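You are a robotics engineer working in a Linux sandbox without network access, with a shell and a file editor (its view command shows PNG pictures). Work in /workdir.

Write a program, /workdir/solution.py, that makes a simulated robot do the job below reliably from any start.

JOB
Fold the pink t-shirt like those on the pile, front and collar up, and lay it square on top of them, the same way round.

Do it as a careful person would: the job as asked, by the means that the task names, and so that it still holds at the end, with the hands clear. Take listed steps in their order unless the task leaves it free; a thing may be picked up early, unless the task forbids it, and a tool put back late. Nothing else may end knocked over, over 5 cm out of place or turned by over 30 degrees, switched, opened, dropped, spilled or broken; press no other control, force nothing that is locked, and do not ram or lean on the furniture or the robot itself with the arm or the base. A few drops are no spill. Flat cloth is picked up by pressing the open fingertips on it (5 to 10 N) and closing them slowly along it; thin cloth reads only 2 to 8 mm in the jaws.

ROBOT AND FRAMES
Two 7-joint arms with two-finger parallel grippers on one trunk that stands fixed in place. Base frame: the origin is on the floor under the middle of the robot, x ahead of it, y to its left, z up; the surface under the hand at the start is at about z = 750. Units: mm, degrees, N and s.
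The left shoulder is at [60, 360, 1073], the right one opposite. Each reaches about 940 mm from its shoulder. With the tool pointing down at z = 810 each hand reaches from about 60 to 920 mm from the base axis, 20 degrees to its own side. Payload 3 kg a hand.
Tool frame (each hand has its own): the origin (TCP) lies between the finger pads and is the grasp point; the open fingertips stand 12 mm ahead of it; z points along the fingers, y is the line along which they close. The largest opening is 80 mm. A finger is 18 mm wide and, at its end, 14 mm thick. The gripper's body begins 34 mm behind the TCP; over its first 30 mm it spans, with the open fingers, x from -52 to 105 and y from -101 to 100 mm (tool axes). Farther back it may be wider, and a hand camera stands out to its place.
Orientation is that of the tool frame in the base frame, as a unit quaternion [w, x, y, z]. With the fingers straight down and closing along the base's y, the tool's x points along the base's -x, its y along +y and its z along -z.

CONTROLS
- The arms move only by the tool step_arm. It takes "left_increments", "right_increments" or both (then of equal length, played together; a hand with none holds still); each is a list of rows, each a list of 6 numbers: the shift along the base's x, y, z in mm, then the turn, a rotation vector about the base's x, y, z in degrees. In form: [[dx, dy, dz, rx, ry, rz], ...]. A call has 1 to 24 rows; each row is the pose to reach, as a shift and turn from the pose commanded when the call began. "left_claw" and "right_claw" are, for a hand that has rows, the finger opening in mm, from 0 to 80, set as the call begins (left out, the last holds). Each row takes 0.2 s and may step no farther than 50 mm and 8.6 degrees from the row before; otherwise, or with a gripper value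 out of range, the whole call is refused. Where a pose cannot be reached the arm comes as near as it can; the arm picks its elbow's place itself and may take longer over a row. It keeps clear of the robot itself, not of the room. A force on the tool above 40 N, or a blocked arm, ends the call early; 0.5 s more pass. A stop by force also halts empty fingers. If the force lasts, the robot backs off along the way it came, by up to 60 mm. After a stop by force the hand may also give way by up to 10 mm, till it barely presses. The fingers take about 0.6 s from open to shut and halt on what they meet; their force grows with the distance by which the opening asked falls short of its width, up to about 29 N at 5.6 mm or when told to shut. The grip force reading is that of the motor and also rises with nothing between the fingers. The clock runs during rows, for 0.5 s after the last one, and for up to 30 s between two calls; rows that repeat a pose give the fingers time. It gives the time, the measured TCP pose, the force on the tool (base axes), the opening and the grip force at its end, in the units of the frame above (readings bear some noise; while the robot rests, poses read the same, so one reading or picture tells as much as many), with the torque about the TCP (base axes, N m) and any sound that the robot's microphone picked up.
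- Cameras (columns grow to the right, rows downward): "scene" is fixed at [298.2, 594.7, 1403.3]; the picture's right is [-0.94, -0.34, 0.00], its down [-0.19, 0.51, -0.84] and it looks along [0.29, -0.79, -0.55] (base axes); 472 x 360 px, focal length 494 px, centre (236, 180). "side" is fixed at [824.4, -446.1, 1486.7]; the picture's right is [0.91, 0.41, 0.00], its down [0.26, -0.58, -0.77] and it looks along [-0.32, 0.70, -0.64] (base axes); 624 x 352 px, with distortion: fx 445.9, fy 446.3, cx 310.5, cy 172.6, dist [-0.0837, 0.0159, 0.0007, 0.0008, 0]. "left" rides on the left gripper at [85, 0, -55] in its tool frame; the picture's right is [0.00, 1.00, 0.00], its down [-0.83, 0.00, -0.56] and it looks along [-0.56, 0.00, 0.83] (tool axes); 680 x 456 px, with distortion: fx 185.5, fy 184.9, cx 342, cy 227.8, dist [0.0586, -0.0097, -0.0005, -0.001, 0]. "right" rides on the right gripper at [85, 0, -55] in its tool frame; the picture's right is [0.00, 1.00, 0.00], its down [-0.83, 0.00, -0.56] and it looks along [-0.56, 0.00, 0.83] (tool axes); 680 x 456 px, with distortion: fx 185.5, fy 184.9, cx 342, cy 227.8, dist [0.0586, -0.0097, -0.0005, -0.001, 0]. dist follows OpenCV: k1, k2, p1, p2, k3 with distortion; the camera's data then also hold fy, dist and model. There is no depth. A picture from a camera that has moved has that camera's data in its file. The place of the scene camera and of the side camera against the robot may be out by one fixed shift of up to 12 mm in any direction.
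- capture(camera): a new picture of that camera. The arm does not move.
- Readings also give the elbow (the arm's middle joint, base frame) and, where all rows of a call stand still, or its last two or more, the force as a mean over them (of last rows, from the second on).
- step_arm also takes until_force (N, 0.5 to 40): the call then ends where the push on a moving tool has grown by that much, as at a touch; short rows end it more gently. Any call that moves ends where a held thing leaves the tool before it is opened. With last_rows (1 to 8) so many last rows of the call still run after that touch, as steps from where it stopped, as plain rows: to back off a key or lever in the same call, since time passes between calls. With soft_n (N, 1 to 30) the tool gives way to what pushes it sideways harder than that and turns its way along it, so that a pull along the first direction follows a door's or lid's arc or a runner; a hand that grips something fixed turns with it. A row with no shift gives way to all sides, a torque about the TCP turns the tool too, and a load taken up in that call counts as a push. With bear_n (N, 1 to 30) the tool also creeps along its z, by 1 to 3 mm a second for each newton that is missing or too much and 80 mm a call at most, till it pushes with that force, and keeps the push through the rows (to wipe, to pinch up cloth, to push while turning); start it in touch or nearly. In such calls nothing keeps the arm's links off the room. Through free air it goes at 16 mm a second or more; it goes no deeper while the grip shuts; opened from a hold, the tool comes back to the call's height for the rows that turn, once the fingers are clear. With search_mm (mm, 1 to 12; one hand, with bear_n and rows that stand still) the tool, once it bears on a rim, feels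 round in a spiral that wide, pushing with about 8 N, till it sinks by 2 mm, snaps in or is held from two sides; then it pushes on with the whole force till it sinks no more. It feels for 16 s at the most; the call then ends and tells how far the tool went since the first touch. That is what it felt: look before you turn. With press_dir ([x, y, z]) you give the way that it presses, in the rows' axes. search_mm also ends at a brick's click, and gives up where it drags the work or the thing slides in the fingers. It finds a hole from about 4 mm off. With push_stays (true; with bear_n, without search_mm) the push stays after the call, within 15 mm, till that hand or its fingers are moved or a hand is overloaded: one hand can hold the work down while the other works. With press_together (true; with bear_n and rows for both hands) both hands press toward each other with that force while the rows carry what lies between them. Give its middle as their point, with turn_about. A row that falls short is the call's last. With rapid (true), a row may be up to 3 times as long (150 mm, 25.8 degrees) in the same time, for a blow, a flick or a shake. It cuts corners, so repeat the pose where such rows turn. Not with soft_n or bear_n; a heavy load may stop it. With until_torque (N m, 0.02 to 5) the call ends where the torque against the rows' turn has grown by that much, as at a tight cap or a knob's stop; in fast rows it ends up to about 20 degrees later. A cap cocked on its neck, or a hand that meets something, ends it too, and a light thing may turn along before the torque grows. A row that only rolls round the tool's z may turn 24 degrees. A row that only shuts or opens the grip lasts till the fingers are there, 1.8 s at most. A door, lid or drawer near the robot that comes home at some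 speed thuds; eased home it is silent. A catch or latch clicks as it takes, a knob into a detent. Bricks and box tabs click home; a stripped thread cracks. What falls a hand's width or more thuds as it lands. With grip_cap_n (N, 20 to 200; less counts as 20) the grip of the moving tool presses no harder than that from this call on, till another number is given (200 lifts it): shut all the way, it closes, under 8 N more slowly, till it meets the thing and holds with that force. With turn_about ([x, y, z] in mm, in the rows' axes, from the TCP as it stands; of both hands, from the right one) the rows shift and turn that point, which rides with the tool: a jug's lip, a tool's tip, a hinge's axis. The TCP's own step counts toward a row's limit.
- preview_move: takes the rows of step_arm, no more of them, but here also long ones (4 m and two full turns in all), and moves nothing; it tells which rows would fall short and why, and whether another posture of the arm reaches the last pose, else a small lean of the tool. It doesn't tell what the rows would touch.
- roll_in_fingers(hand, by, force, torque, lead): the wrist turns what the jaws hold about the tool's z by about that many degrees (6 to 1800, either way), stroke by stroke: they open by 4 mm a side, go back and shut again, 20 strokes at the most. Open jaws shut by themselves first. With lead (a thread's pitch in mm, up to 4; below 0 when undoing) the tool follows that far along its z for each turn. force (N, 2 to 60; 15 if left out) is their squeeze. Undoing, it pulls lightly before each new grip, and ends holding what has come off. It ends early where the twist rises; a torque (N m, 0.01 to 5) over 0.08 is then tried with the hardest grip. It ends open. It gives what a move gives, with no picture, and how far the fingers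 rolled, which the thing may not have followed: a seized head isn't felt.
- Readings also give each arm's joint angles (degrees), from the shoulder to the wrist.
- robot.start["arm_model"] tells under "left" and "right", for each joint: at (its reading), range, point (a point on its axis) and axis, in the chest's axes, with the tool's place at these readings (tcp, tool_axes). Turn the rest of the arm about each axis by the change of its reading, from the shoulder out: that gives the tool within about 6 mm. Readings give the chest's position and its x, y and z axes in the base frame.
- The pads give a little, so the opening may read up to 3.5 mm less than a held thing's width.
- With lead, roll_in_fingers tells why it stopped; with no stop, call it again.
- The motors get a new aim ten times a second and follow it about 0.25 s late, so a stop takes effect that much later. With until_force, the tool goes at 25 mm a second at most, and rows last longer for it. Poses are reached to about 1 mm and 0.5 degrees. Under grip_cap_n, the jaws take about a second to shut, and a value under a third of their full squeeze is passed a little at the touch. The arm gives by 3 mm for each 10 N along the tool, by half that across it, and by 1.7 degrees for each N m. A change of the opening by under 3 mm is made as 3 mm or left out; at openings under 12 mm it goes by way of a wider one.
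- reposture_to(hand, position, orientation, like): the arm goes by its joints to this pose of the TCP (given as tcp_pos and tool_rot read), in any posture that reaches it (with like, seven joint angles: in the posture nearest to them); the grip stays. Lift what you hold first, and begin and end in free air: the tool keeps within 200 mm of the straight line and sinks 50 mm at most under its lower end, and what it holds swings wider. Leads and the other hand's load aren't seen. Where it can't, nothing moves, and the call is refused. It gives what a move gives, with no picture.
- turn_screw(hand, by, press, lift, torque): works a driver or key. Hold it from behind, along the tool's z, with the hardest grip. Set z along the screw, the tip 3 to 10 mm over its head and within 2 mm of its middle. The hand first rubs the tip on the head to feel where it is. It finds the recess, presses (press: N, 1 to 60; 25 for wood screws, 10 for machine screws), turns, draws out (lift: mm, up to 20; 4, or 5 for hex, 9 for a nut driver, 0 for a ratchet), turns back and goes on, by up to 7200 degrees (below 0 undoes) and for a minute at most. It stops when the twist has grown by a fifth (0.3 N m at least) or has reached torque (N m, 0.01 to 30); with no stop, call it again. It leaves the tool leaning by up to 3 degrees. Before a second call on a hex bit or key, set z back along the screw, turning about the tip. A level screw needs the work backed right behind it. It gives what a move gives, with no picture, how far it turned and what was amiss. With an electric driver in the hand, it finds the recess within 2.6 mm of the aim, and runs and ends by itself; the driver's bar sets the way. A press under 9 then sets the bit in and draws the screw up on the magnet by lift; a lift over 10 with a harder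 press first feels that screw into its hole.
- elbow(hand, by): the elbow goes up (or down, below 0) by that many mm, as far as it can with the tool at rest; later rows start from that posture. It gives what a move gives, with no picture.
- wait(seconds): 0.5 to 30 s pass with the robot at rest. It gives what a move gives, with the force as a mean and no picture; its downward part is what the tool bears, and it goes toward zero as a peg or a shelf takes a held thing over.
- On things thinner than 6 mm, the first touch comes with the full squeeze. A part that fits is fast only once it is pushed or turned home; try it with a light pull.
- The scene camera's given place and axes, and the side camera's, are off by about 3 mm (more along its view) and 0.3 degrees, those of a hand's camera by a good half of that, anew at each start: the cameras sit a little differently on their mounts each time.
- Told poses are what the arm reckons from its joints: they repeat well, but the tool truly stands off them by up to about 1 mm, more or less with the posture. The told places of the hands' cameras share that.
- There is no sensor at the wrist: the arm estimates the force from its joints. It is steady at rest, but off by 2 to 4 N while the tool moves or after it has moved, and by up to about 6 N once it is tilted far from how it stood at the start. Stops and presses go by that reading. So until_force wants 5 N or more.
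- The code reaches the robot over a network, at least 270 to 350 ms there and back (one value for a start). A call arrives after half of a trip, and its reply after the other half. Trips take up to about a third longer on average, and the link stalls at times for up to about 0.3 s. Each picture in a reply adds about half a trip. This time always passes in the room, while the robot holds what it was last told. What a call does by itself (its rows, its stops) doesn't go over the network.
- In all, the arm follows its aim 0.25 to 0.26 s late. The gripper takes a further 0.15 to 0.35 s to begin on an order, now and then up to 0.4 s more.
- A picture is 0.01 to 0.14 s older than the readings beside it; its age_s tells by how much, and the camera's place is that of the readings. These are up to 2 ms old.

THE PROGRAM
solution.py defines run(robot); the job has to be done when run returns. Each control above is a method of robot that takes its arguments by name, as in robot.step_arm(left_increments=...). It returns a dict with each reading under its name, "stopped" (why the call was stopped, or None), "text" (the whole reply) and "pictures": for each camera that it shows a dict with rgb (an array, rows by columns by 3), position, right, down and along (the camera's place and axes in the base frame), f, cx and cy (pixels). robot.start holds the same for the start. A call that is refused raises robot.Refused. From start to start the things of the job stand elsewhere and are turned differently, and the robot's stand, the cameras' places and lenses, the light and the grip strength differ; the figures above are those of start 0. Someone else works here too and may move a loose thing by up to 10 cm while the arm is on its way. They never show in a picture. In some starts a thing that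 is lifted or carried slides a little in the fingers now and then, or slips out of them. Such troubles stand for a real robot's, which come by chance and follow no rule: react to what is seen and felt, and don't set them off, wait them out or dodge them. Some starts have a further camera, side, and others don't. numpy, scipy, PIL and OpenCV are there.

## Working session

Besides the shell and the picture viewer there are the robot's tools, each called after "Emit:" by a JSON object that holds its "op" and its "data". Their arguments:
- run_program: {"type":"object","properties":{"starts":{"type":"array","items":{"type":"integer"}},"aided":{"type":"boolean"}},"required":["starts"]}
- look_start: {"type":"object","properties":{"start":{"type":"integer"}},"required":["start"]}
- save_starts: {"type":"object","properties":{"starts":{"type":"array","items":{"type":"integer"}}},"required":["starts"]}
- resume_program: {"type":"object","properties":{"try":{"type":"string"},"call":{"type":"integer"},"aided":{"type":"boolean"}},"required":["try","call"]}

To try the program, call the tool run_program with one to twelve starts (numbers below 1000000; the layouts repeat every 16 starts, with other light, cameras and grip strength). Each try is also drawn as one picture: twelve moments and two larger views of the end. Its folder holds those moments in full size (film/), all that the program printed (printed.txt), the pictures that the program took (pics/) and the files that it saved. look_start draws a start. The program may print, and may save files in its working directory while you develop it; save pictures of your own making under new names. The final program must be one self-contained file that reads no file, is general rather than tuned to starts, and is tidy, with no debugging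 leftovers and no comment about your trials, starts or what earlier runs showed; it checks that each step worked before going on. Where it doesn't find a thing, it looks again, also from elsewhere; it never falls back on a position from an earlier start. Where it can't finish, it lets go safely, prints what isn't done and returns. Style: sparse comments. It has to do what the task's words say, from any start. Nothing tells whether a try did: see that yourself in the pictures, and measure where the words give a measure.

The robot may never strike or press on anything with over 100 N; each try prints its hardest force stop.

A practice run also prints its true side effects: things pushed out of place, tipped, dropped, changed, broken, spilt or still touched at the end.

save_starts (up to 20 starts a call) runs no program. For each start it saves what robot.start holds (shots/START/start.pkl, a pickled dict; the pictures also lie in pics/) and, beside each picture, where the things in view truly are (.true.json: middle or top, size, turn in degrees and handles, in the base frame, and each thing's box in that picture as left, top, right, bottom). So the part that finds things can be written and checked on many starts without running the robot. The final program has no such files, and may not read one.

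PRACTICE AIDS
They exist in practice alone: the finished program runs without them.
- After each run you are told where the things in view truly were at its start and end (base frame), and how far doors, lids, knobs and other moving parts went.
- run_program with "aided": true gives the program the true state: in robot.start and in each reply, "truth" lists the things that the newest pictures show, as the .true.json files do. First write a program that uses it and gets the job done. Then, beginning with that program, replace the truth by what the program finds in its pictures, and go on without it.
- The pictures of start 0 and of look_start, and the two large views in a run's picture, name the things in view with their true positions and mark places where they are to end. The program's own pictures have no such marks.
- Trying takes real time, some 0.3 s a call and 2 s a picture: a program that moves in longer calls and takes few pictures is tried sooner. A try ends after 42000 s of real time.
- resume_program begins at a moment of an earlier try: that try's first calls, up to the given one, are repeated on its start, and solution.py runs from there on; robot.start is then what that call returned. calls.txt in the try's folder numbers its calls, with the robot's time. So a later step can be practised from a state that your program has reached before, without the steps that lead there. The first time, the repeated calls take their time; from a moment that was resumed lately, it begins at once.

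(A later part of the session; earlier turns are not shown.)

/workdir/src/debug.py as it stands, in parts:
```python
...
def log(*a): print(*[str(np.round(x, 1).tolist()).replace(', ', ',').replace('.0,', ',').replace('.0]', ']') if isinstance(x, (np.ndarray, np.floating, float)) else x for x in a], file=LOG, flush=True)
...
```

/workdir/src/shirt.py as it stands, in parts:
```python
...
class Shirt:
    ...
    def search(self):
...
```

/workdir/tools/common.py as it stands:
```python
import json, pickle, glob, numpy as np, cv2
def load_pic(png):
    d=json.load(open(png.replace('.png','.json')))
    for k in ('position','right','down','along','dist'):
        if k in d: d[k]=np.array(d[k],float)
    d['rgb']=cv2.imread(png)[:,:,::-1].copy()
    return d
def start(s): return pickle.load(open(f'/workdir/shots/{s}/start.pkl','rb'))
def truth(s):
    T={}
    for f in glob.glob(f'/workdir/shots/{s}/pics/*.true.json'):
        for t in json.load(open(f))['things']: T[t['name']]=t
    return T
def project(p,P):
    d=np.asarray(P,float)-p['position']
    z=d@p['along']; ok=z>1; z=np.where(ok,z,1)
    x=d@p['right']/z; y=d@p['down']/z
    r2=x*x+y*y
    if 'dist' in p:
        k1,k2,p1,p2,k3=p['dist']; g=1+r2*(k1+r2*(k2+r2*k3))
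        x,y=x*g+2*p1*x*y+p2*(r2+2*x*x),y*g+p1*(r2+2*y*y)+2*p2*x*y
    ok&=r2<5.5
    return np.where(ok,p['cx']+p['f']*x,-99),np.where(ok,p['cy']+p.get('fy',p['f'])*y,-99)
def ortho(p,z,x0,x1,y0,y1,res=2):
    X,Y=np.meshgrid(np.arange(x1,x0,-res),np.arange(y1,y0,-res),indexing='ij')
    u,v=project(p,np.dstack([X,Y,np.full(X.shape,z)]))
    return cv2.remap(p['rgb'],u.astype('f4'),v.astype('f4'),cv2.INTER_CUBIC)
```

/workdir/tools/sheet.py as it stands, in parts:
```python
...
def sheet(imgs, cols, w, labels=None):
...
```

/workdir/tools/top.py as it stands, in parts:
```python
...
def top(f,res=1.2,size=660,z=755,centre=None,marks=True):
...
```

```bash
cd /workdir && cat src/debug.py src/var1.py src/real1.py src/ghost.py && cat tools/top.py tools/after.py tools/raw.py tools/dry.py && ls tools runs | head -80
```

```text
import os, time, pickle, sys, traceback
START = int((re.findall(r'start(\d+)', os.getcwd()) or [os.environ.get('START', 0)])[-1])
REAL = 'runs' in os.getcwd()
LOG = open('log.txt', 'w') if REAL else sys.stdout
def log(*a): print(*[str(np.round(x, 1).tolist()).replace(', ', ',').replace('.0,', ',').replace('.0]', ']') if isinstance(x, (np.ndarray, np.floating, float)) else x for x in a], file=LOG, flush=True)
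class Cap(BaseException): pass
class Spy:
    cap = 1e9; peek = False; prev = ''
    def __init__(s, robot):
        s.r = robot; s.start = robot.start; s.Refused = robot.Refused; s.t = robot.start.get('t', 0); s.shirt = None; s.n = 0; s.last = robot.start
        s.note(robot.start)
    def note(s, r):
        for t in r.get('truth') or []:
            if 'pink' in t['name']: s.shirt = t
    def where(s):
        f = sys._getframe(2); names = []
        while f and f.f_code.co_name not in ('work', 'run'):
            if f.f_code.co_name not in ('move', 'wrapped', 'picture', '<listcomp>', 'step_arm'): names.append(f.f_code.co_name)
            f = f.f_back
        return '<'.join(names[:2])
    def step_arm(s, **a):
        if s.t > s.cap: raise Cap()
        hs = [h for h in HANDS if h + '_increments' in a]; w = s.where()
        if s.peek:
            opening = [h for h in hs if a.get(h + '_claw', 0) > 0 and s.last[h + '_finger_gap'] < 28]
            for cam in s.peek(w, opening, s.prev): s.capture(cam, 'peek')
        s.prev = w
        t = time.time(); r = s.r.step_arm(**a); s.n += 1; s.last = r
        log('#%d %s t=%.1f +%.1f %dr %.0fs' % (s.n, w, r['t'], r['t'] - s.t, len(a[hs[0] + '_increments']), time.time() - t),
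            ' | '.join('%s %s f%s g%.1f j3=%d' % (h[0], np.round(r[h + '_tcp_pos']).astype(int).tolist(), np.round(r[h + '_force']).astype(int).tolist(), r[h + '_finger_gap'], r[h + '_joint angles'][2]) for h in hs).replace(', ', ','), (r['stopped'] or '')[:110])
        s.t = r['t']; return r
    def preview_move(s, **a):
        r = s.r.preview_move(**a); s.n += 1; log('#%d preview' % s.n, r['text'][:260].replace('\n', ' ')); return r
    def reposture_to(s, **a):
        s.n += 1
        try: r = s.r.reposture_to(**a)
        except s.Refused as e: log('reposture refused', str(e)[:150]); raise
        log('#%d reposture' % s.n, a['hand'], r['t'] - s.t, np.array(r[a['hand'] + '_joint angles'])); s.t = r['t']; s.last = r; return r
    def capture(s, camera, tag='cap'):
        r = s.r.capture(camera=camera); s.n += 1; s.note(r)
        if camera not in r['pictures']: return r
        if REAL: pickle.dump((r['pictures'][camera], s.shirt), open('%s%03d_%s.pkl' % (tag, s.n, camera), 'wb'))
        if s.shirt and r.get('truth') and camera != 'left' and tag == 'cap':
            log('#%d %s' % (s.n, tag), camera, np.array(s.shirt['own_corners']), 'neck', np.array(s.shirt['neck']), 'open', str(s.shirt['lies_open']), 'top', s.shirt['top_z'])
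        return r
    def __getattr__(s, k): return getattr(s.r, k)
def after(cls, name, fn):
    old = getattr(cls, name)
    def wrapped(self, *a, **k):
        r = old(self, *a, **k); fn(self, r, *a); return r
    setattr(cls, name, wrapped)
after(Shirt, '__init__', lambda s, r, *a: log('  SHIRT err', s.error, s.values[:3], 'scale', s.scale * 100, 'crease', s.crease, 'flat', s.flat, 'area', area(s.mask) / 1e3))
after(Slab, '__init__', lambda s, r, *a: log('  SLAB', s.centre, 'angle', s.angle, 'LxW', s.length, s.width, 'over', s.overhang, 'fill', s.fill * 100))
after(Pile, '__init__', lambda s, r, *a: log('  PILE', s.centre, 'angle', s.angle, 'LxW', s.length, s.width))
after(Table, 'best_place', lambda s, r, *a: log('  place', r[0], r[1], r[2]))
after(Job, 'front_up', lambda s, r, *a: log('  front', r))
Job.note = lambda s, m: log('  MISHAP', str(m)[:150])
def run(robot):
    robot = Spy(robot); setup(robot); t = time.time()
    try: Job(robot).work(); end = 'done'
    except Trouble as e: end = 'trouble ' + str(e)
    except Cap: end = 'cap'
    except Exception: end = 'crash'; log(traceback.format_exc())
    log(end); print(end, round(robot.t), round(time.time() - t))

def variant():
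    global HEM_HOLD, HEM_FOLD, SLEEVE_FOLD, END_FOLD, CARRY, BOTH_HANDS, HEM_FIRST, SLANT
    k = [0, 1, 2, 5, 6, 9, 12, 13, 15, 7, 10, 11, 3, 14, 4, 8].index(START % 16)
    BOTH_HANDS = k >= 9
    HEM_FIRST, SLANT = [(True, 14.0), (False, 0.0), (True, 5.0)][k % 3]
    HEM_HOLD = [(13, 20, 0, 38), (12, 12, 45, 42), (13, 28, 0, 40)][(k + k // 3) % 3]
    HEM_FOLD = [(14, 14, 0, 32), (12, 12, 45, 40), (11, 28, 90, 38), (24, 14, 0, 32)][k % 4]
    SLEEVE_FOLD = [(24, 10, 0, 38), (34, 8, 0, 40), (17, 0, 80, 42)][(k // 2) % 3]
    END_FOLD = [(17, 24, 0, 40), (17, 14, 0, 44), (22, 30, 0, 46)][(k + 2 * (k // 3)) % 3]
    CARRY = [(20, 0, 54), (33, 0, 50), (14, 90, 50), (12, 0, 44)][(k + k // 4) % 4]
    log('VARIANT', BOTH_HANDS, HEM_FIRST, SLANT, HEM_HOLD, HEM_FOLD, SLEEVE_FOLD, END_FOLD, CARRY)

def setup(spy):
    variant(); spy.cap = 205
    def peek(w, opening, prev):
        if opening and w.startswith(('look<let_go', 'stack')) and not prev.startswith('stretch'): return opening[:1] + (['scene'] if w.startswith('stack') else [])
        if w == prev and w.startswith(('lay_by_hem', 'stack')): return ['scene']
        return []
    spy.peek = peek

# free-air rehearsal: the cloth is imagined, the arms are real
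def setup(spy):
    global TABLE_Z
    rng = np.random.default_rng(START); G = {'front': (START // 16) % 2 == 1, 'mask': None}
    variant()
    def shape(centre, angle, creases):
        pts = places(Shirt.DEPTH > 0) - Shirt.ANCHOR
        for c in creases: pts = Shirt.creased(pts, c)
        m = np.zeros(Shirt.DEPTH.shape, bool); ij = np.round(cells(centre + turned(pts, angle))).astype(int)
        m[ij[:, 0].clip(0, m.shape[0] - 1), ij[:, 1].clip(0, m.shape[1] - 1)] = True
        return closed(m, 4)
    old_place = Table.best_place
    def bp(s, *a):
        r = old_place(s, *a); G['place'] = r; return r
    Table.best_place = bp
    real_cloth, real_survey, real_pile = Job.cloth, Job.survey, Job.find_pile
    def cloth(s, views):
        w = [f.name for f in traceback.extract_stack()]
        if 'survey' in w: return real_cloth(s, views)
        _, c, a = G['place']
        if 'take_lowest_point' in w: return drawn(c + turned([(60, 0), (130, 70), (450, 70), (450, -70), (130, -70)], a))
        if 'stretch_and_lay' in w: return shape(c + turned((-85, 0), a), a + 4, [(0, 90)])
        if 'lay_by_hem' in w: G['front'] = False; G['cr'] = []; return shape(c, a, [])
        if 'fold_side' in w:
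            G['n'] = G.get('n', 0) + 1
            if BOTH_HANDS or G['n'] % 2 == 0: G['cr'].append((G['side'] * 90, 90))
            return shape(c, a, G['cr'])
        if 'fold_half' in w: return shape(c, a, G['cr'] + [(180, 16) if G['in'] @ direction(a) > 0 else (0, -16)])
        return drawn(s.pile.centre + turned([(110, 90), (110, -90), (-110, -90), (-110, 90)], s.pile.angle))
    Job.cloth = cloth; Job.front_up = lambda s, m: G['front']
    fs, fo = Job.fold_side, Job.fold
    def fold_side(s, shirt, side, off): G['side'] = side; return fs(s, shirt, side, off)
    def fold(s, folds, *a): G['in'] = folds[0][1] - folds[0][0].xy; return fo(s, folds, *a)
    Job.fold_side, Job.fold = fold_side, fold
    def find_pile(s, near=None):
        if s.pile is None:
            try: real_pile(s, near)
            except Trouble:
                if REAL: raise
                s.pile = Pile.__new__(Pile); s.pile.centre = np.array(spy.r.pile[:2]); s.pile.angle = 0.0
            global at
            at = lambda xy, height: np.array([xy[0], xy[1], TABLE_Z + height + (72 if REAL else 0)])
    Job.find_pile = find_pile
    Arms.force = lambda s, h: np.array([0, 0, 8.0])
    Arms.gap = lambda s, h: max(4.0, s.last[h + '_finger_gap'])
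    mv = Arms.move
    def move(s, legs, *a, **k):
        if 'until_force' in k: legs = [({h: s.shifted(h, 0.2 * (p[0] - s.pos(h))) for h, p in legs[0][0].items()}, 5)]; k = {}
        bad = [(h, np.round(r[h][0]), round(slack(h, *r[h]))) for r in s.rows(legs, 40) for h in HANDS if slack(h, *r[h]) < 0]
        if bad: log('  SLACK', min(bad, key=lambda b: b[2]))
        why = mv(s, legs, *a, **k)
        if why: log('  WHY', why[:100], {h: np.array(s.last[h + '_joint angles']).round().tolist() for h in HANDS})
        if why and 'force' in why: raise Cap()
    Arms.move = move
import sys,pickle; sys.path.insert(0,'/workdir/tools')
from common import *; from sheet import sheet
def top(f,res=1.2,size=660,z=755,centre=None,marks=True):
    p,t=pickle.load(open(f,'rb'))
    if centre is None:
        sys.path.insert(0,'/workdir/src'); import core
        v=core.View(p); m=core.biggest(core.opened(v.pink,8)); P=core.places(m)
        centre=np.round((P.min(0)+P.max(0))/2,-1) if len(P) else np.array([600,-200])
    x0,x1,y0,y1=centre[0]-size/2,centre[0]+size/2,centre[1]-size/2,centre[1]+size/2
    im=ortho(p,z,x0,x1,y0,y1,res)[:,:,::-1].copy()
    im=np.clip(im*(150/np.percentile(im,85)),0,255).astype(np.uint8)
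    px=lambda q:(int((y1-q[1])/res),int((x1-q[0])/res))
    for x in range(int(x0//100+1)*100,int(x1),100):
        cv2.putText(im,str(x),(0,px((x,0))[1]+4),0,0.35,(255,255,255),1)
        for y in range(int(y0//100+1)*100,int(y1),100): cv2.circle(im,px((x,y)),1,(255,255,255),-1)
    for y in range(int(y0//100+1)*100,int(y1),100): cv2.putText(im,str(y),(px((0,y))[0]-12,im.shape[0]-3),0,0.35,(255,255,255),1)
    if t and marks:
        for q,c in zip(t['own_corners']+[t['neck']],[(255,0,0),(255,255,0),(0,255,0),(0,255,255),(0,0,0)]): cv2.circle(im,px(q),3,c,1)
    return im
if __name__=='__main__':
    cols,w=int(sys.argv[1]),int(sys.argv[2]); fs=sys.argv[3:]
    cv2.imwrite('/workdir/v/a.png',sheet([top(f,660/w) for f in fs],cols,w,[f.split('start')[-1][:-4] for f in fs]))
# after.py RUN word [nth...]: the right-camera captures that follow a call whose name contains word
import sys,glob,re
run,word=sys.argv[1:3]; nth=[int(x) for x in sys.argv[3:]]
for d in sorted(glob.glob('/workdir/runs/%s_*'%run),key=lambda d:int(d.split('start')[1])):
    hit=False; out=[]
    for l in open(d+'/log.txt'):
        if re.match(r'#\d+ \S*'+word,l): hit=True
        m=re.match(r'#(\d+) cap right',l)
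        if m and hit: out.append('%s/cap%03d_right.pkl'%(d,int(m[1]))); hit=False
    print(*[f for i,f in enumerate(out) if not nth or i in nth],end=' ')
# raw.py cols width crop files...: raw pictures; crop = x0,y0,x1,y1 as fractions for hand cameras
import sys,pickle; sys.path.insert(0,'/workdir/tools')
from common import *; from sheet import sheet
cols,w=int(sys.argv[1]),int(sys.argv[2]); c=[float(x) for x in sys.argv[3].split(',')]; fs=sys.argv[4:]; ims=[]
for f in fs:
    im=pickle.load(open(f,'rb'))[0]['rgb'][:,:,::-1]; H,W=im.shape[:2]
    if 'scene' not in f: im=im[int(c[1]*H):int(c[3]*H),int(c[0]*W):int(c[2]*W)]
    im=np.clip(im*(170/np.percentile(im,90)),0,255).astype(np.uint8)
    ims.append(cv2.resize(im,(w,int(w*.75)),interpolation=cv2.INTER_CUBIC))
cv2.imwrite('/workdir/v/a.png',sheet(ims,cols,w,[f.split('start')[-1][:-4] for f in fs]))
# dry run of solution.py against a fake robot that only checks the call format
import sys, runpy, numpy as np
sys.path.insert(0,'/workdir/tools')
from common import *
from scipy.spatial.transform import Rotation as Rot
class Fake:
    class Refused(Exception): pass
    def __init__(s,n):
        s.pile={0:(540,-415),12:(540,-415),1:(640,-415),2:(540,-664),3:(540,-664),5:(540,-714),6:(590,-614),7:(540,-614),9:(590,-664),10:(490,-614),11:(490,-614),14:(490,-614),13:(640,-614),15:(640,-664),4:(958,-53),8:(887,-124)}[n%16]; n%=16; s.start=start(n); s.start['truth']=list(truth(n).values()); s.st={k:v for k,v in s.start.items() if k not in('pictures',)}
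    def step_arm(s,**a):
        k=3 if a.get('rapid') else 1; n=set()
        for h in('left','right'):
            if h+'_increments' not in a: assert h+'_claw' not in a; continue
            rows=np.array(a[h+'_increments']); assert 1<=len(rows)<=24; n.add(len(rows))
            P=np.vstack([np.zeros(6),rows])
            assert np.linalg.norm(np.diff(P[:,:3],axis=0),axis=1).max()<=50*k
            Rr=Rot.from_rotvec(P[:,3:],degrees=True); assert np.degrees((Rr[1:]*Rr[:-1].inv()).magnitude()).max()<=8.6*k
            s.st[h+'_tcp_pos']=list(np.array(s.st[h+'_tcp_pos'])+rows[-1,:3])
            q=s.st[h+'_tool_rot']; q=(Rr[-1]*Rot.from_quat(q[1:]+q[:1])).as_quat(); s.st[h+'_tool_rot']=[q[3],q[0],q[1],q[2]]
            if h+'_claw' in a: s.st[h+'_finger_gap']=max(3,a[h+'_claw'])
        assert len(n)==1
        s.st['t']+=0.2*n.pop()+0.85
        return dict(s.st)
    def preview_move(s,**a): return {'text':'ok'}
    def capture(s,camera):
        s.st['t']+=.5
        return dict(stopped=None,truth=s.start['truth'],pictures=s.start['pictures'])
if __name__=='__main__':
    import os
    for n in sys.argv[1:]: os.environ['START']=n; runpy.run_path('/workdir/solution.py')['run'](Fake(int(n)))
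runs:
002_start0
003_start0
004_start0
004_start10
004_start12
004_start7
005_start0
005_start26
005_start28
005_start31
005_start33
005_start43
005_start53
005_start62
005_start7
005_start70
005_start8
005_start92
006_start31
007_start31
008_start0
009_start13
009_start15
009_start22
009_start25
009_start29
009_start47
009_start6
009_start9
010_start0
010_start1
010_start10
010_start15
010_start16
010_start17
010_start21
010_start22
010_start26
010_start31
010_start5
010_start9
011_start0
011_start1
011_start2
011_start5
011_start6
011_start7
012_start0
012_start1
012_start10
012_start15
012_start17
012_start18
012_start22
012_start26
012_start29
012_start31
012_start5
012_start7
013_start0
013_start1
013_start10
013_start12
013_start13
013_start15
013_start2
013_start43
013_start5
013_start6
013_start7
013_start9

tools:
after.py
clear.py
common.py
dry.py
fit_test.py
margins.py
```

View /workdir/start0/pics/000_scene.png

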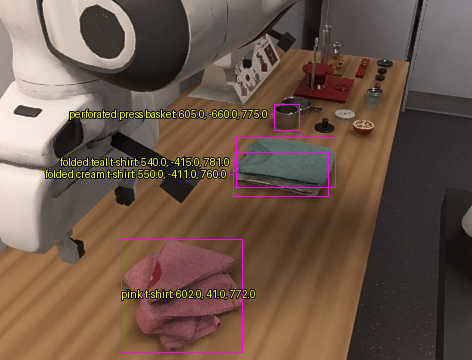

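View /workdir/start0/pics/000_side.png

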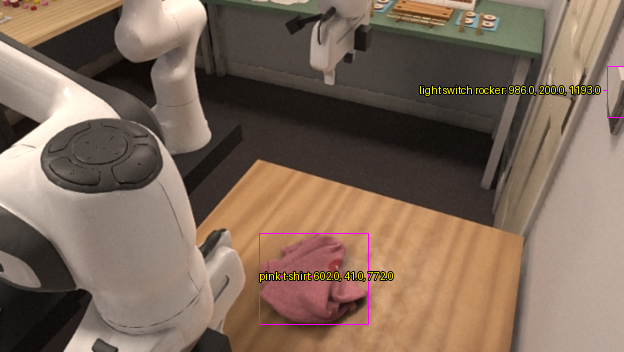

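```bash
cd /workdir && cut -c1-210 runs/013_start0/log.txt; nproc; which gcc cc g++ clang; python3 -c "import numba" 
```

```text
VARIANT False True 14.0 (13, 20, 0, 38) (14, 14, 0, 32) (24, 10, 0, 38) (17, 24, 0, 40) (20, 0, 54)
#1 look<survey t=2.6 +2.6 2r 5s l [615,226,1162] f[-2,2,1] g80.0 j3=5 | r [615,-133,1162] f[0,0,0] g80.0 j3=8 
#3 cap right [[549,24,753],[607,46,752],[627,-25,751],[574,160,751]] neck [652,69,752] open 0.22 top 815.0
#4 find_pile t=6.8 +4.2 3r 8s r [585,-435,1092] f[1,-2,1] g80.0 j3=-4 
#5 cap right [[549,24,753],[607,46,752],[627,-25,751],[574,160,751]] neck [652,69,752] open 0.22 top 815.0
  PILE [537.7,-416.7] angle 2.5 LxW 209.0 173.4
  SHIRT err 56.6 [666.1,74.5,220.4] scale [86,86] crease [0,400] flat True area 30.5
#6 press<pinch t=10.4 +3.6 6r 90s l [570,111,776] f[-1,0,4] g49.9 j3=6 | r [532,-268,1162] f[0,0,0] g80.0 j3=4 
#7 pinch<pick_up t=16.3 +5.9 1r 340s l [569,111,776] f[-2,0,3] g6.1 j3=6 
  place 124.8 [510,-130] 60.0
#8 take_lowest_point<open_out t=22.5 +6.2 21r 260s l [745,275,893] f[0,1,-1] g5.1 j3=4 | r [577,-71,1052] f[0,0,0] g60.2 j3=13 
#9 cap right [[727,235,771],[714,162,768],[704,60,756],[662,320,751]] neck [715,209,752] open 0.21 top 908.0
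#10 press<pinch t=25.6 +3.1 7r 87s r [697,75,766] f[0,0,6] g42.2 j3=17 
#11 pinch<take_lowest_point t=31.5 +5.9 1r 172s r [697,76,766] f[0,0,5] g5.1 j3=17 
  place 133.4 [510,110] -60.0
#12 take_lowest_point<open_out t=38.6 +7.1 22r 237s l [578,50,1052] f[-1,1,1] g59.8 j3=18 | r [744,-297,891] f[1,-1,1] g5.1 j3=10 
#14 press<pinch t=41.5 +2.9 6r 157s l [578,18,767] f[-1,0,10] g41.9 j3=15 
#15 pinch<take_lowest_point t=47.4 +5.9 1r 315s l [578,18,767] f[-1,-1,10] g6.7 j3=15 
  place 79.3 [820,-20] 0
#16 stretch_and_lay<open_out t=50.5 +3.1 6r 115s l [469,170,1152] f[-1,0,-2] g6.1 j3=20 | r [471,-210,1152] f[0,-1,-1] g5.1 j3=16 
#17 stretch_and_lay<open_out t=54.8 +4.3 18r 212s l [470,242,1152] f[-1,-2,-1] g6.1 j3=14 | r [471,-280,1151] f[1,3,0] g4.5 j3=12 stopped in row 16 (right hand): the force on the tool changed by as much as was 
#18 stretch_and_lay<open_out t=57.8 +3.0 10r 105s l [820,228,780] f[0,-2,1] g6.1 j3=9 | r [821,-268,780] f[0,1,1] g4.5 j3=8 
#19 look<let_go t=61.6 +3.8 8r 53s l [688,159,1161] f[-1,1,1] g46.1 j3=2 | r [688,-201,1162] f[1,0,1] g45.4 j3=0 
#21 cap right [[819,199,752],[648,21,757],[818,-284,760],[637,137,751]] neck [664,-121,755] open 0.53 top 779.0
  SHIRT err 5.4 [830.6,-29.5,208.8] scale [93.6,98.9] crease [145.8,25.2] flat False area 78.0
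#22 press<pinch t=66.4 +4.8 8r 41s l [651,128,765] f[-2,1,7] g41.9 j3=7 | r [819,-270,764] f[0,0,0] g41.6 j3=9 
#23 press<pinch t=67.5 +1.1 1r 25s l [651,128,765] f[-2,2,8] g41.9 j3=7 | r [819,-270,762] f[-1,0,4] g41.6 j3=9 
#24 pinch<spread t=70.4 +2.9 1r 98s l [651,129,765] f[-2,2,9] g3.5 j3=7 | r [819,-270,762] f[1,0,4] g3.8 j3=9 
  place 79.3 [820,-20] 0
#25 stretch_and_lay<spread t=73.7 +3.3 7r 254s l [470,195,1153] f[1,1,-1] g3.5 j3=11 | r [470,-236,1154] f[0,1,0] g3.8 j3=15 
#26 stretch_and_lay<spread t=76.6 +2.9 13r 411s l [470,235,1153] f[-1,-3,0] g3.5 j3=8 | r [470,-276,1153] f[0,4,0] g3.8 j3=12 stopped in row 10 (left hand): the force on the tool changed by as much as was asked
#27 stretch_and_lay<spread t=80.3 +3.7 10r 640s l [820,222,778] f[0,-2,0] g3.5 j3=5 | r [819,-262,778] f[0,1,0] g3.8 j3=8 
#28 look<let_go t=83.5 +3.2 8r 146s l [688,161,1162] f[-1,0,0] g45.4 j3=-3 | r [686,-201,1161] f[0,0,1] g45.8 j3=0 
#30 cap right [[549,118,757],[607,-191,763],[826,-247,757],[819,236,759]] neck [755,-13,756] open 0.68 top 781.0
  SHIRT err 5.7 [784.3,-7.3,8.7] scale [104.6,97.1] crease [-4.1,75.2] flat False area 100.7
  front False
  place 63.8 [620,0] 0
#31 press<pinch t=88.8 +5.3 9r 52s l [574,102,766] f[0,1,6] g37.8 j3=5 | r [625,-174,765] f[0,0,5] g37.8 j3=10 
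#32 pinch<lay_by_hem t=94.7 +5.9 1r 292s l [574,103,766] f[-1,0,7] g3.5 j3=5 | r [626,-174,765] f[1,0,7] g3.2 j3=10 
#33 lay_by_hem<spread t=97.8 +3.1 10r 144s l [879,145,1180] f[0,0,2] g3.5 j3=8 | r [878,-146,1180] f[1,-1,1] g3.2 j3=12 
#35 lay_by_hem<spread t=101.7 +3.9 12r 108s l [442,144,774] f[0,0,2] g3.5 j3=6 | r [440,-144,773] f[0,-1,0] g3.2 j3=9 
#37 look<let_go t=105.4 +3.7 8r 39s l [638,180,1161] f[-1,1,-1] g45.8 j3=3 | r [636,-181,1161] f[1,0,0] g46.1 j3=8 
#39 cap right [[431,161,752],[412,-151,760],[709,-169,751],[703,189,751]] neck [827,-8,752] open 0.89 top 778.0
  SHIRT err 5.6 [629.4,-9.5,-2.9] scale [100.2,98] crease [264.3,175.2] flat True area 132.9
  front True
  front True
  place 51.8 [590,0] 180
#40 press<pinch t=110.5 +5.1 8r 21s l [451,143,765] f[0,-1,11] g37.8 j3=6 | r [435,-139,765] f[1,0,5] g38.4 j3=9 
#41 pinch<lay_by_hem t=113.6 +3.1 1r 85s l [450,143,765] f[0,0,8] g4.5 j3=5 | r [436,-138,764] f[1,-1,8] g3.8 j3=8 
#42 lay_by_hem<spread t=116.3 +2.7 9r 85s l [325,143,1182] f[0,-1,0] g4.5 j3=13 | r [324,-144,1182] f[0,0,0] g3.8 j3=15 
#44 lay_by_hem<spread t=120.5 +4.2 13r 118s l [768,143,774] f[-1,1,2] g4.5 j3=6 | r [766,-144,773] f[0,0,0] g3.8 j3=8 
#46 look<let_go t=124.9 +4.4 8r 57s l [608,180,1162] f[0,0,-1] g45.4 j3=-2 | r [607,-181,1161] f[0,0,0] g45.8 j3=0 
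#48 cap right [[765,160,766],[766,-150,764],[473,-219,756],[494,191,751]] neck [402,17,752] open 0.85 top 782.0
  SHIRT err 5.0 [597,9.4,177.5] scale [98.9,97.2] crease [314.1,186.7] flat True area 128.5
  front False
#49 press<pinch t=128.6 +3.7 6r 20s l [782,141,767] f[-3,0,8] g31.4 j3=-3 | r [539,-392,1161] f[0,0,0] g45.8 j3=-8 
#50 pinch<fold t=134.5 +5.9 1r 168s l [782,140,768] f[-2,1,9] g4.8 j3=-3 
#51 fold<fold_side t=137.3 +2.8 8r 43s l [772,100,774] f[-1,1,2] g4.5 j3=1 
#53 look<let_go t=140.3 +3.0 6r 27s l [615,189,1161] f[1,0,-1] g40.6 j3=-1 | r [614,-172,1161] f[1,-1,0] g45.8 j3=1 
#55 cap right [[759,142,761],[770,-144,763],[483,-221,755],[498,193,751]] neck [403,18,752] open 0.85 top 782.0
#56 press<pinch t=143.8 +3.5 6r 11s l [576,178,766] f[-2,0,12] g37.4 j3=0 | r [539,-391,1161] f[1,-1,0] g45.8 j3=-7 
#57 pinch<fold t=149.6 +5.8 1r 108s l [576,177,766] f[0,-2,9] g8.3 j3=0 
#58 fold<fold_side t=152.9 +3.3 8r 92s l [571,73,774] f[-1,1,4] g4.5 j3=0 
#60 look<let_go t=156.2 +3.3 6r 93s l [614,191,1161] f[0,2,-1] g40.3 j3=-3 | r [613,-169,1160] f[0,-1,-1] g45.8 j3=3 
#62 cap right [[749,150,761],[769,-142,763],[485,-222,755],[566,133,780]] neck [404,20,752] open 0.78 top 790.0
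#63 press<pinch t=159.5 +3.3 6r 15s l [539,410,1161] f[0,1,2] g40.3 j3=-12 | r [782,-124,766] f[0,0,8] g31.7 j3=0 
#64 pinch<fold t=161.8 +2.3 1r 55s r [782,-123,767] f[2,-1,8] g3.8 j3=0 
#65 fold<fold_side t=164.4 +2.6 8r 68s r [777,-98,774] f[0,0,1] g3.5 j3=4 
#67 look<let_go t=168.3 +3.9 6r 44s l [614,192,1161] f[1,1,2] g40.3 j3=-1 | r [613,-172,1161] f[0,-2,0] g39.7 j3=2 
#69 cap right [[757,143,760],[774,-138,761],[486,-225,756],[572,130,779]] neck [407,20,752] open 0.77 top 790.0
#70 press<pinch t=173.1 +4.8 6r 53s l [539,410,1161] f[0,0,0] g40.3 j3=-10 | r [503,-208,764] f[0,-1,10] g36.8 j3=1 
#71 pinch<fold t=175.3 +2.2 1r 42s r [504,-208,765] f[0,0,10] g2.9 j3=1 
#72 fold<fold_side t=178.6 +3.3 8r 79s r [499,1,774] f[1,0,0] g2.9 j3=4 
#74 look<let_go t=182.4 +3.8 6r 37s l [614,191,1163] f[1,1,0] g40.3 j3=0 | r [613,-172,1162] f[1,1,0] g39.7 j3=1 
#76 cap right [[753,142,760],[741,-142,764],[493,-13,772],[569,123,779]] neck [408,8,752] open 0.6 top 790.0
  SLAB [606,12] angle 177.3 LxW 388.4 249.7 over 25.9 fill 91.1
#77 press<pinch t=187.1 +4.7 8r 23s l [771,133,768] f[-1,0,2] g40.3 j3=12 | r [748,-130,768] f[0,0,0] g39.7 j3=14 
#78 press<pinch t=188.8 +1.7 1r 24s l [771,133,767] f[1,0,5] g39.0 j3=12 | r [748,-130,766] f[0,0,3] g39.7 j3=14 
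#79 press<pinch t=189.9 +1.1 1r 19s l [771,133,767] f[1,0,6] g40.0 j3=12 | r [749,-129,766] f[-1,-1,11] g40.0 j3=13 
#80 pinch<fold t=193.0 +3.1 1r 58s l [771,132,767] f[-1,0,7] g4.2 j3=12 | r [749,-129,766] f[0,0,9] g4.5 j3=14 
#81 fold<fold_half t=195.6 +2.6 8r 52s l [541,144,781] f[2,2,0] g4.2 j3=20 | r [535,-119,781] f[0,-1,1] g4.5 j3=23 
#83 look<let_go t=200.1 +4.5 8r 45s l [542,196,1161] f[-1,0,2] g40.3 j3=16 | r [541,-165,1162] f[0,-1,-1] g40.3 j3=18 
#85 cap right [[526,168,777],[537,-139,781],[511,-12,772],[554,130,754]] neck [406,5,753] open 0.41 top 795.0
  SLAB [530,6] angle 180.0 LxW 243.7 268.7 over 25.7 fill 90.5
#86 find_pile t=202.9 +2.8 3r 3s r [578,-417,1092] f[1,0,0] g40.3 j3=4 
#87 cap right [[526,168,777],[537,-139,781],[511,-12,772],[554,130,754]] neck [406,5,753] open 0.41 top 795.0
  PILE [537.6,-415.5] angle 2.5 LxW 209.0 173.5
#88 press<pinch t=206.3 +3.4 8r 18s l [594,387,1161] f[-1,1,1] g40.3 j3=6 | r [631,6,768] f[1,0,2] g54.4 j3=20 
cap
2which: no gcc in (/usr/local/sbin:/usr/local/bin:/usr/sbin:/usr/bin:/sbin:/bin)
which: no cc in (/usr/local/sbin:/usr/local/bin:/usr/sbin:/usr/bin:/sbin:/bin)
which: no g++ in (/usr/local/sbin:/usr/local/bin:/usr/sbin:/usr/bin:/sbin:/bin)
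which: no clang in (/usr/local/sbin:/usr/local/bin:/usr/sbin:/usr/bin:/sbin:/bin)
Traceback (most recent call last):
  File "<string>", line 1, in <module>
    import numba
ModuleNotFoundError: No module named 'numba'
```

```bash
cd /workdir && python3 tools/top.py 4 400 $(python3 tools/after.py 013 stretch_and_lay 0)
```

```text
(no output)
```

View /workdir/v/a.png

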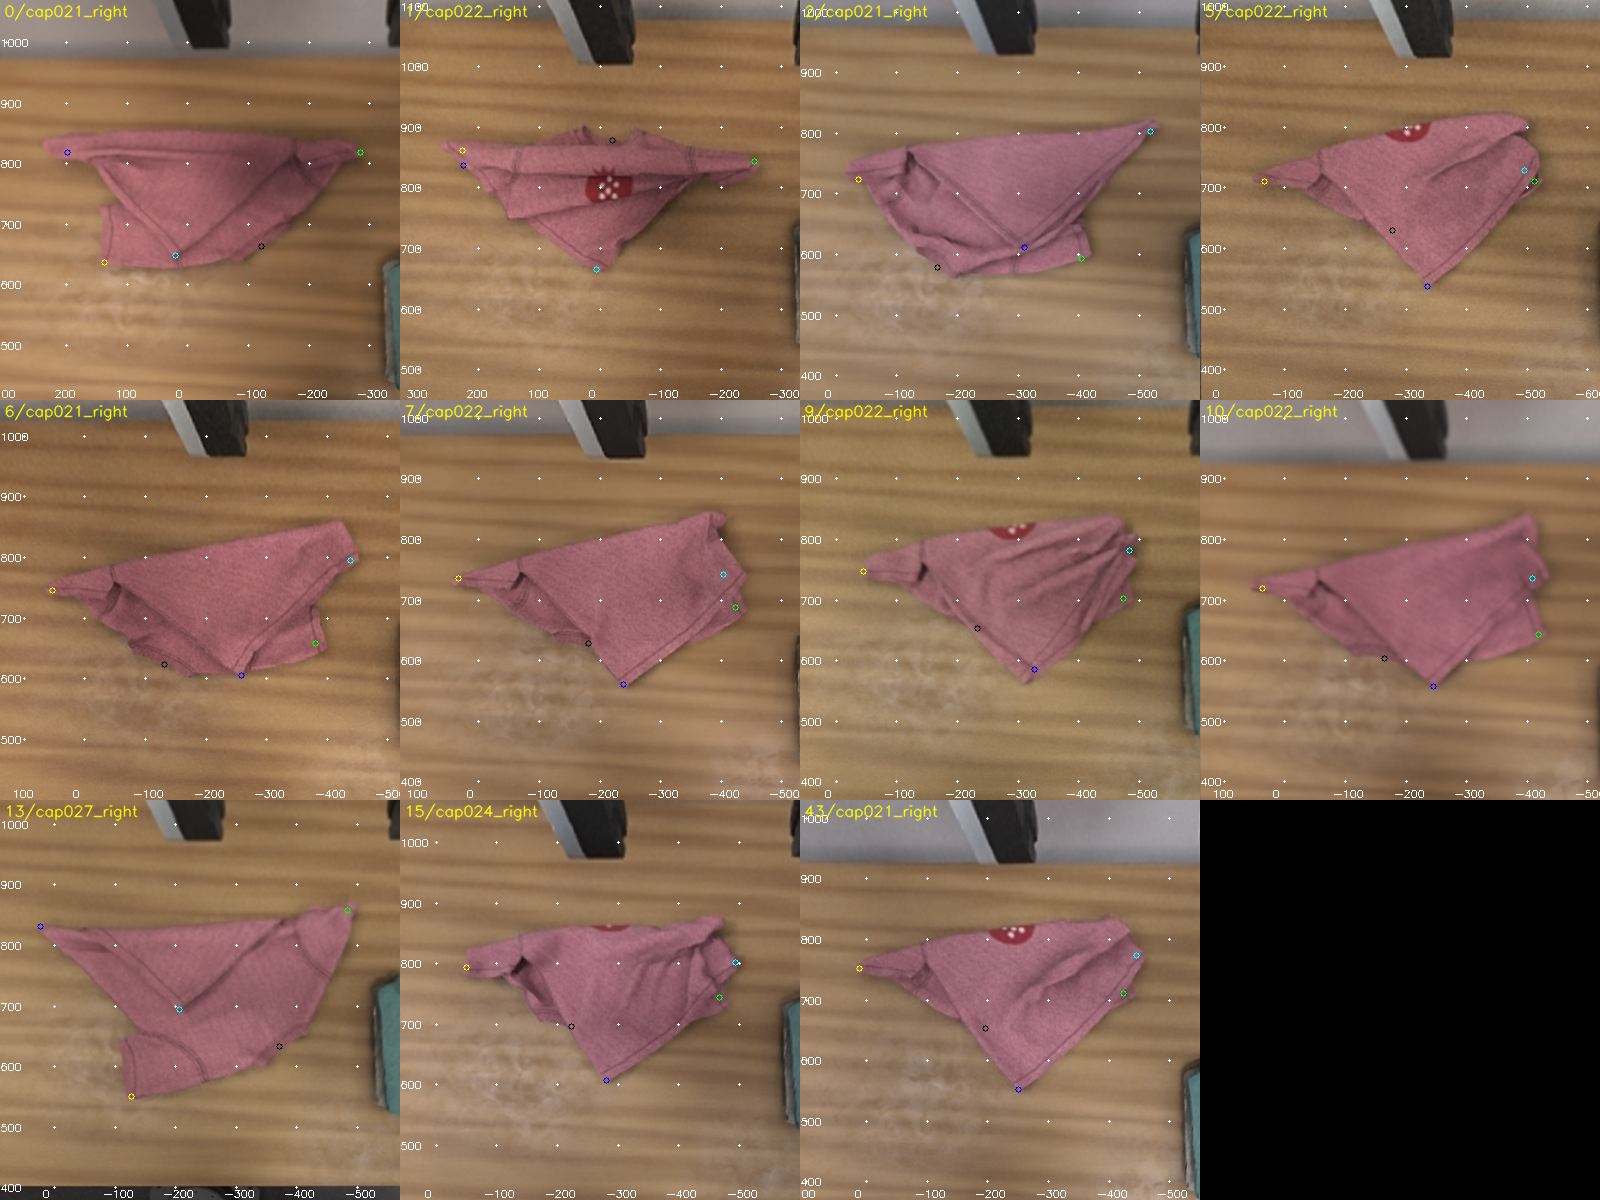

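```bash
cd /workdir && python3 tools/top.py 5 330 $(python3 tools/after.py 013 lay_by_hem 0 1) && grep -h VARIANT runs/013_start{0,1,2,5,6,7,9,10,12,13,15,43}/log.txt
```

```text
VARIANT False True 14.0 (13, 20, 0, 38) (14, 14, 0, 32) (24, 10, 0, 38) (17, 24, 0, 40) (20, 0, 54)
VARIANT False False 0.0 (12, 12, 45, 42) (12, 12, 45, 40) (24, 10, 0, 38) (17, 14, 0, 44) (33, 0, 50)
VARIANT False True 5.0 (13, 28, 0, 40) (11, 28, 90, 38) (34, 8, 0, 40) (22, 30, 0, 46) (14, 90, 50)
VARIANT False True 14.0 (12, 12, 45, 42) (24, 14, 0, 32) (34, 8, 0, 40) (22, 30, 0, 46) (12, 0, 44)
VARIANT False False 0.0 (13, 28, 0, 40) (14, 14, 0, 32) (17, 0, 80, 42) (17, 24, 0, 40) (33, 0, 50)
VARIANT True True 14.0 (13, 20, 0, 38) (12, 12, 45, 40) (34, 8, 0, 40) (17, 24, 0, 40) (12, 0, 44)
VARIANT False True 5.0 (13, 20, 0, 38) (12, 12, 45, 40) (17, 0, 80, 42) (17, 14, 0, 44) (14, 90, 50)
VARIANT True False 0.0 (12, 12, 45, 42) (11, 28, 90, 38) (17, 0, 80, 42) (17, 14, 0, 44) (20, 0, 54)
VARIANT False True 14.0 (13, 28, 0, 40) (11, 28, 90, 38) (24, 10, 0, 38) (17, 14, 0, 44) (12, 0, 44)
VARIANT False False 0.0 (13, 20, 0, 38) (24, 14, 0, 32) (24, 10, 0, 38) (22, 30, 0, 46) (20, 0, 54)
VARIANT False True 5.0 (12, 12, 45, 42) (14, 14, 0, 32) (34, 8, 0, 40) (17, 24, 0, 40) (14, 90, 50)
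VARIANT True True 5.0 (13, 28, 0, 40) (24, 14, 0, 32) (17, 0, 80, 42) (22, 30, 0, 46) (33, 0, 50)
```

View /workdir/v/a.png

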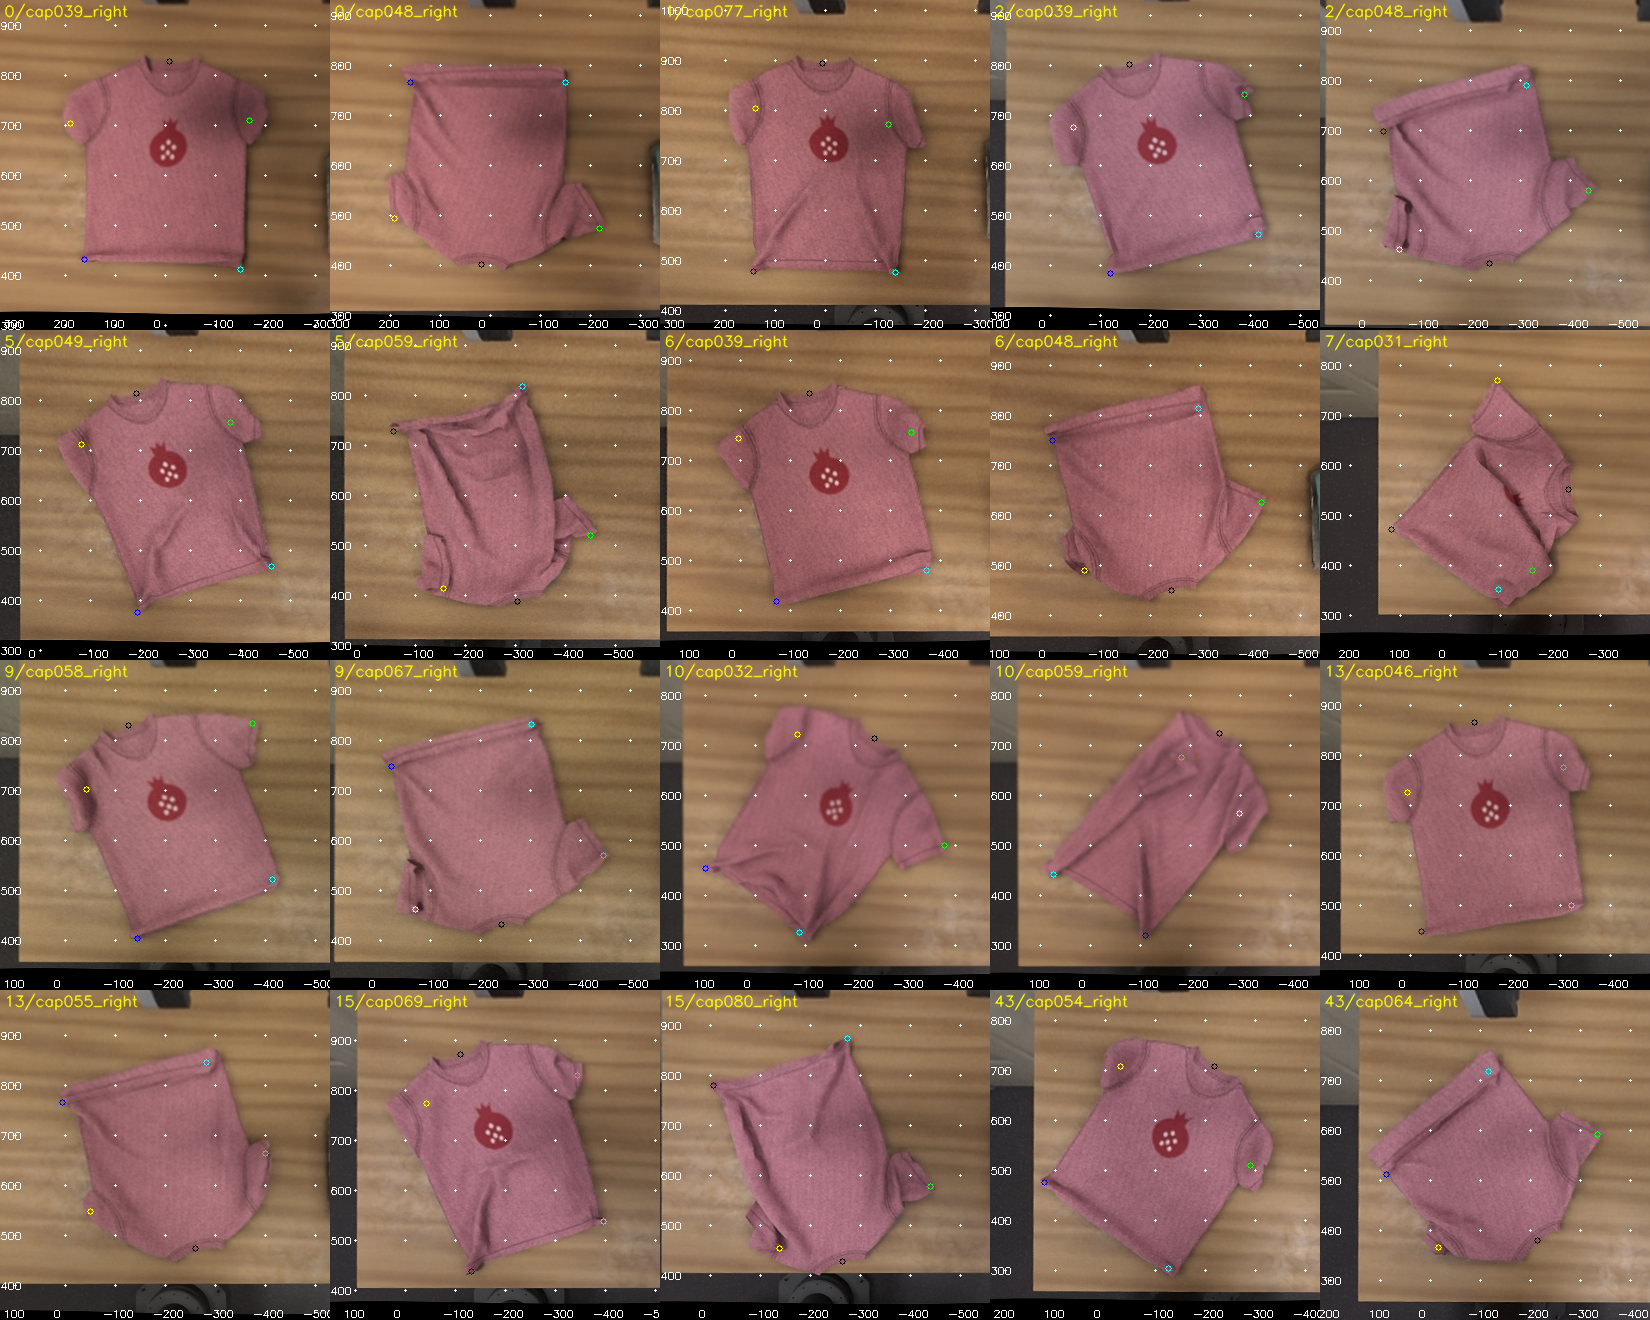

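```bash
cd /workdir && python3 - <<'E'
import sys,glob,re; sys.path.insert(0,'tools')
from top import *
ims=[];names=[]
for d in sorted(glob.glob('runs/013_*'),key=lambda d:int(d.split('start')[1])):
    L=open(d+'/log.txt').read().split('\n'); k=0
    for i,l in enumerate(L):
        m=re.match(r'#(\d+) take_lowest',l)
        if m:
            k+=1
            if k!=2: continue
            fs=glob.glob(d+'/cap%03d_*.pkl'%(int(m[1])+1))
            if not fs: continue
            pl=[x for x in L[i:] if 'pinch<take' in x][0]
            g=eval(re.search(r'[lr] (\[.*?\])',pl)[1])
            c=np.array([g[0]+60,g[1]+(-110 if 'left' in fs[0] else 110)]); res=480/400
            im=top(fs[0],res,480,centre=c)
            cv2.drawMarker(im,(int((c[1]+240-g[1])/res),int((c[0]+240-g[0])/res)),(255,255,255),0,10,1)
            ims.append(im); names.append(d[9:]+' '+str(g))
cv2.imwrite('v/a.png',sheet(ims,4,400,names))
E
python3 - <<'E'
import json
t=json.load(open('/workdir/shots/0/pics/000_scene.true.json')) if False else None
import glob
f=glob.glob('/workdir/shots/0/**/*scene*.true.json',recursive=True); print(f)
for x in json.load(open(f[0])) if f else []:
    print(x if isinstance(x,str) else {k:v for k,v in x.items()})
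E
```

```text
['/workdir/shots/0/pics/000_scene.true.json']
time_s
thingsTraceback (most recent call last):
  File "<stdin>", line 13, in <module>
IndexError: list index out of range
```

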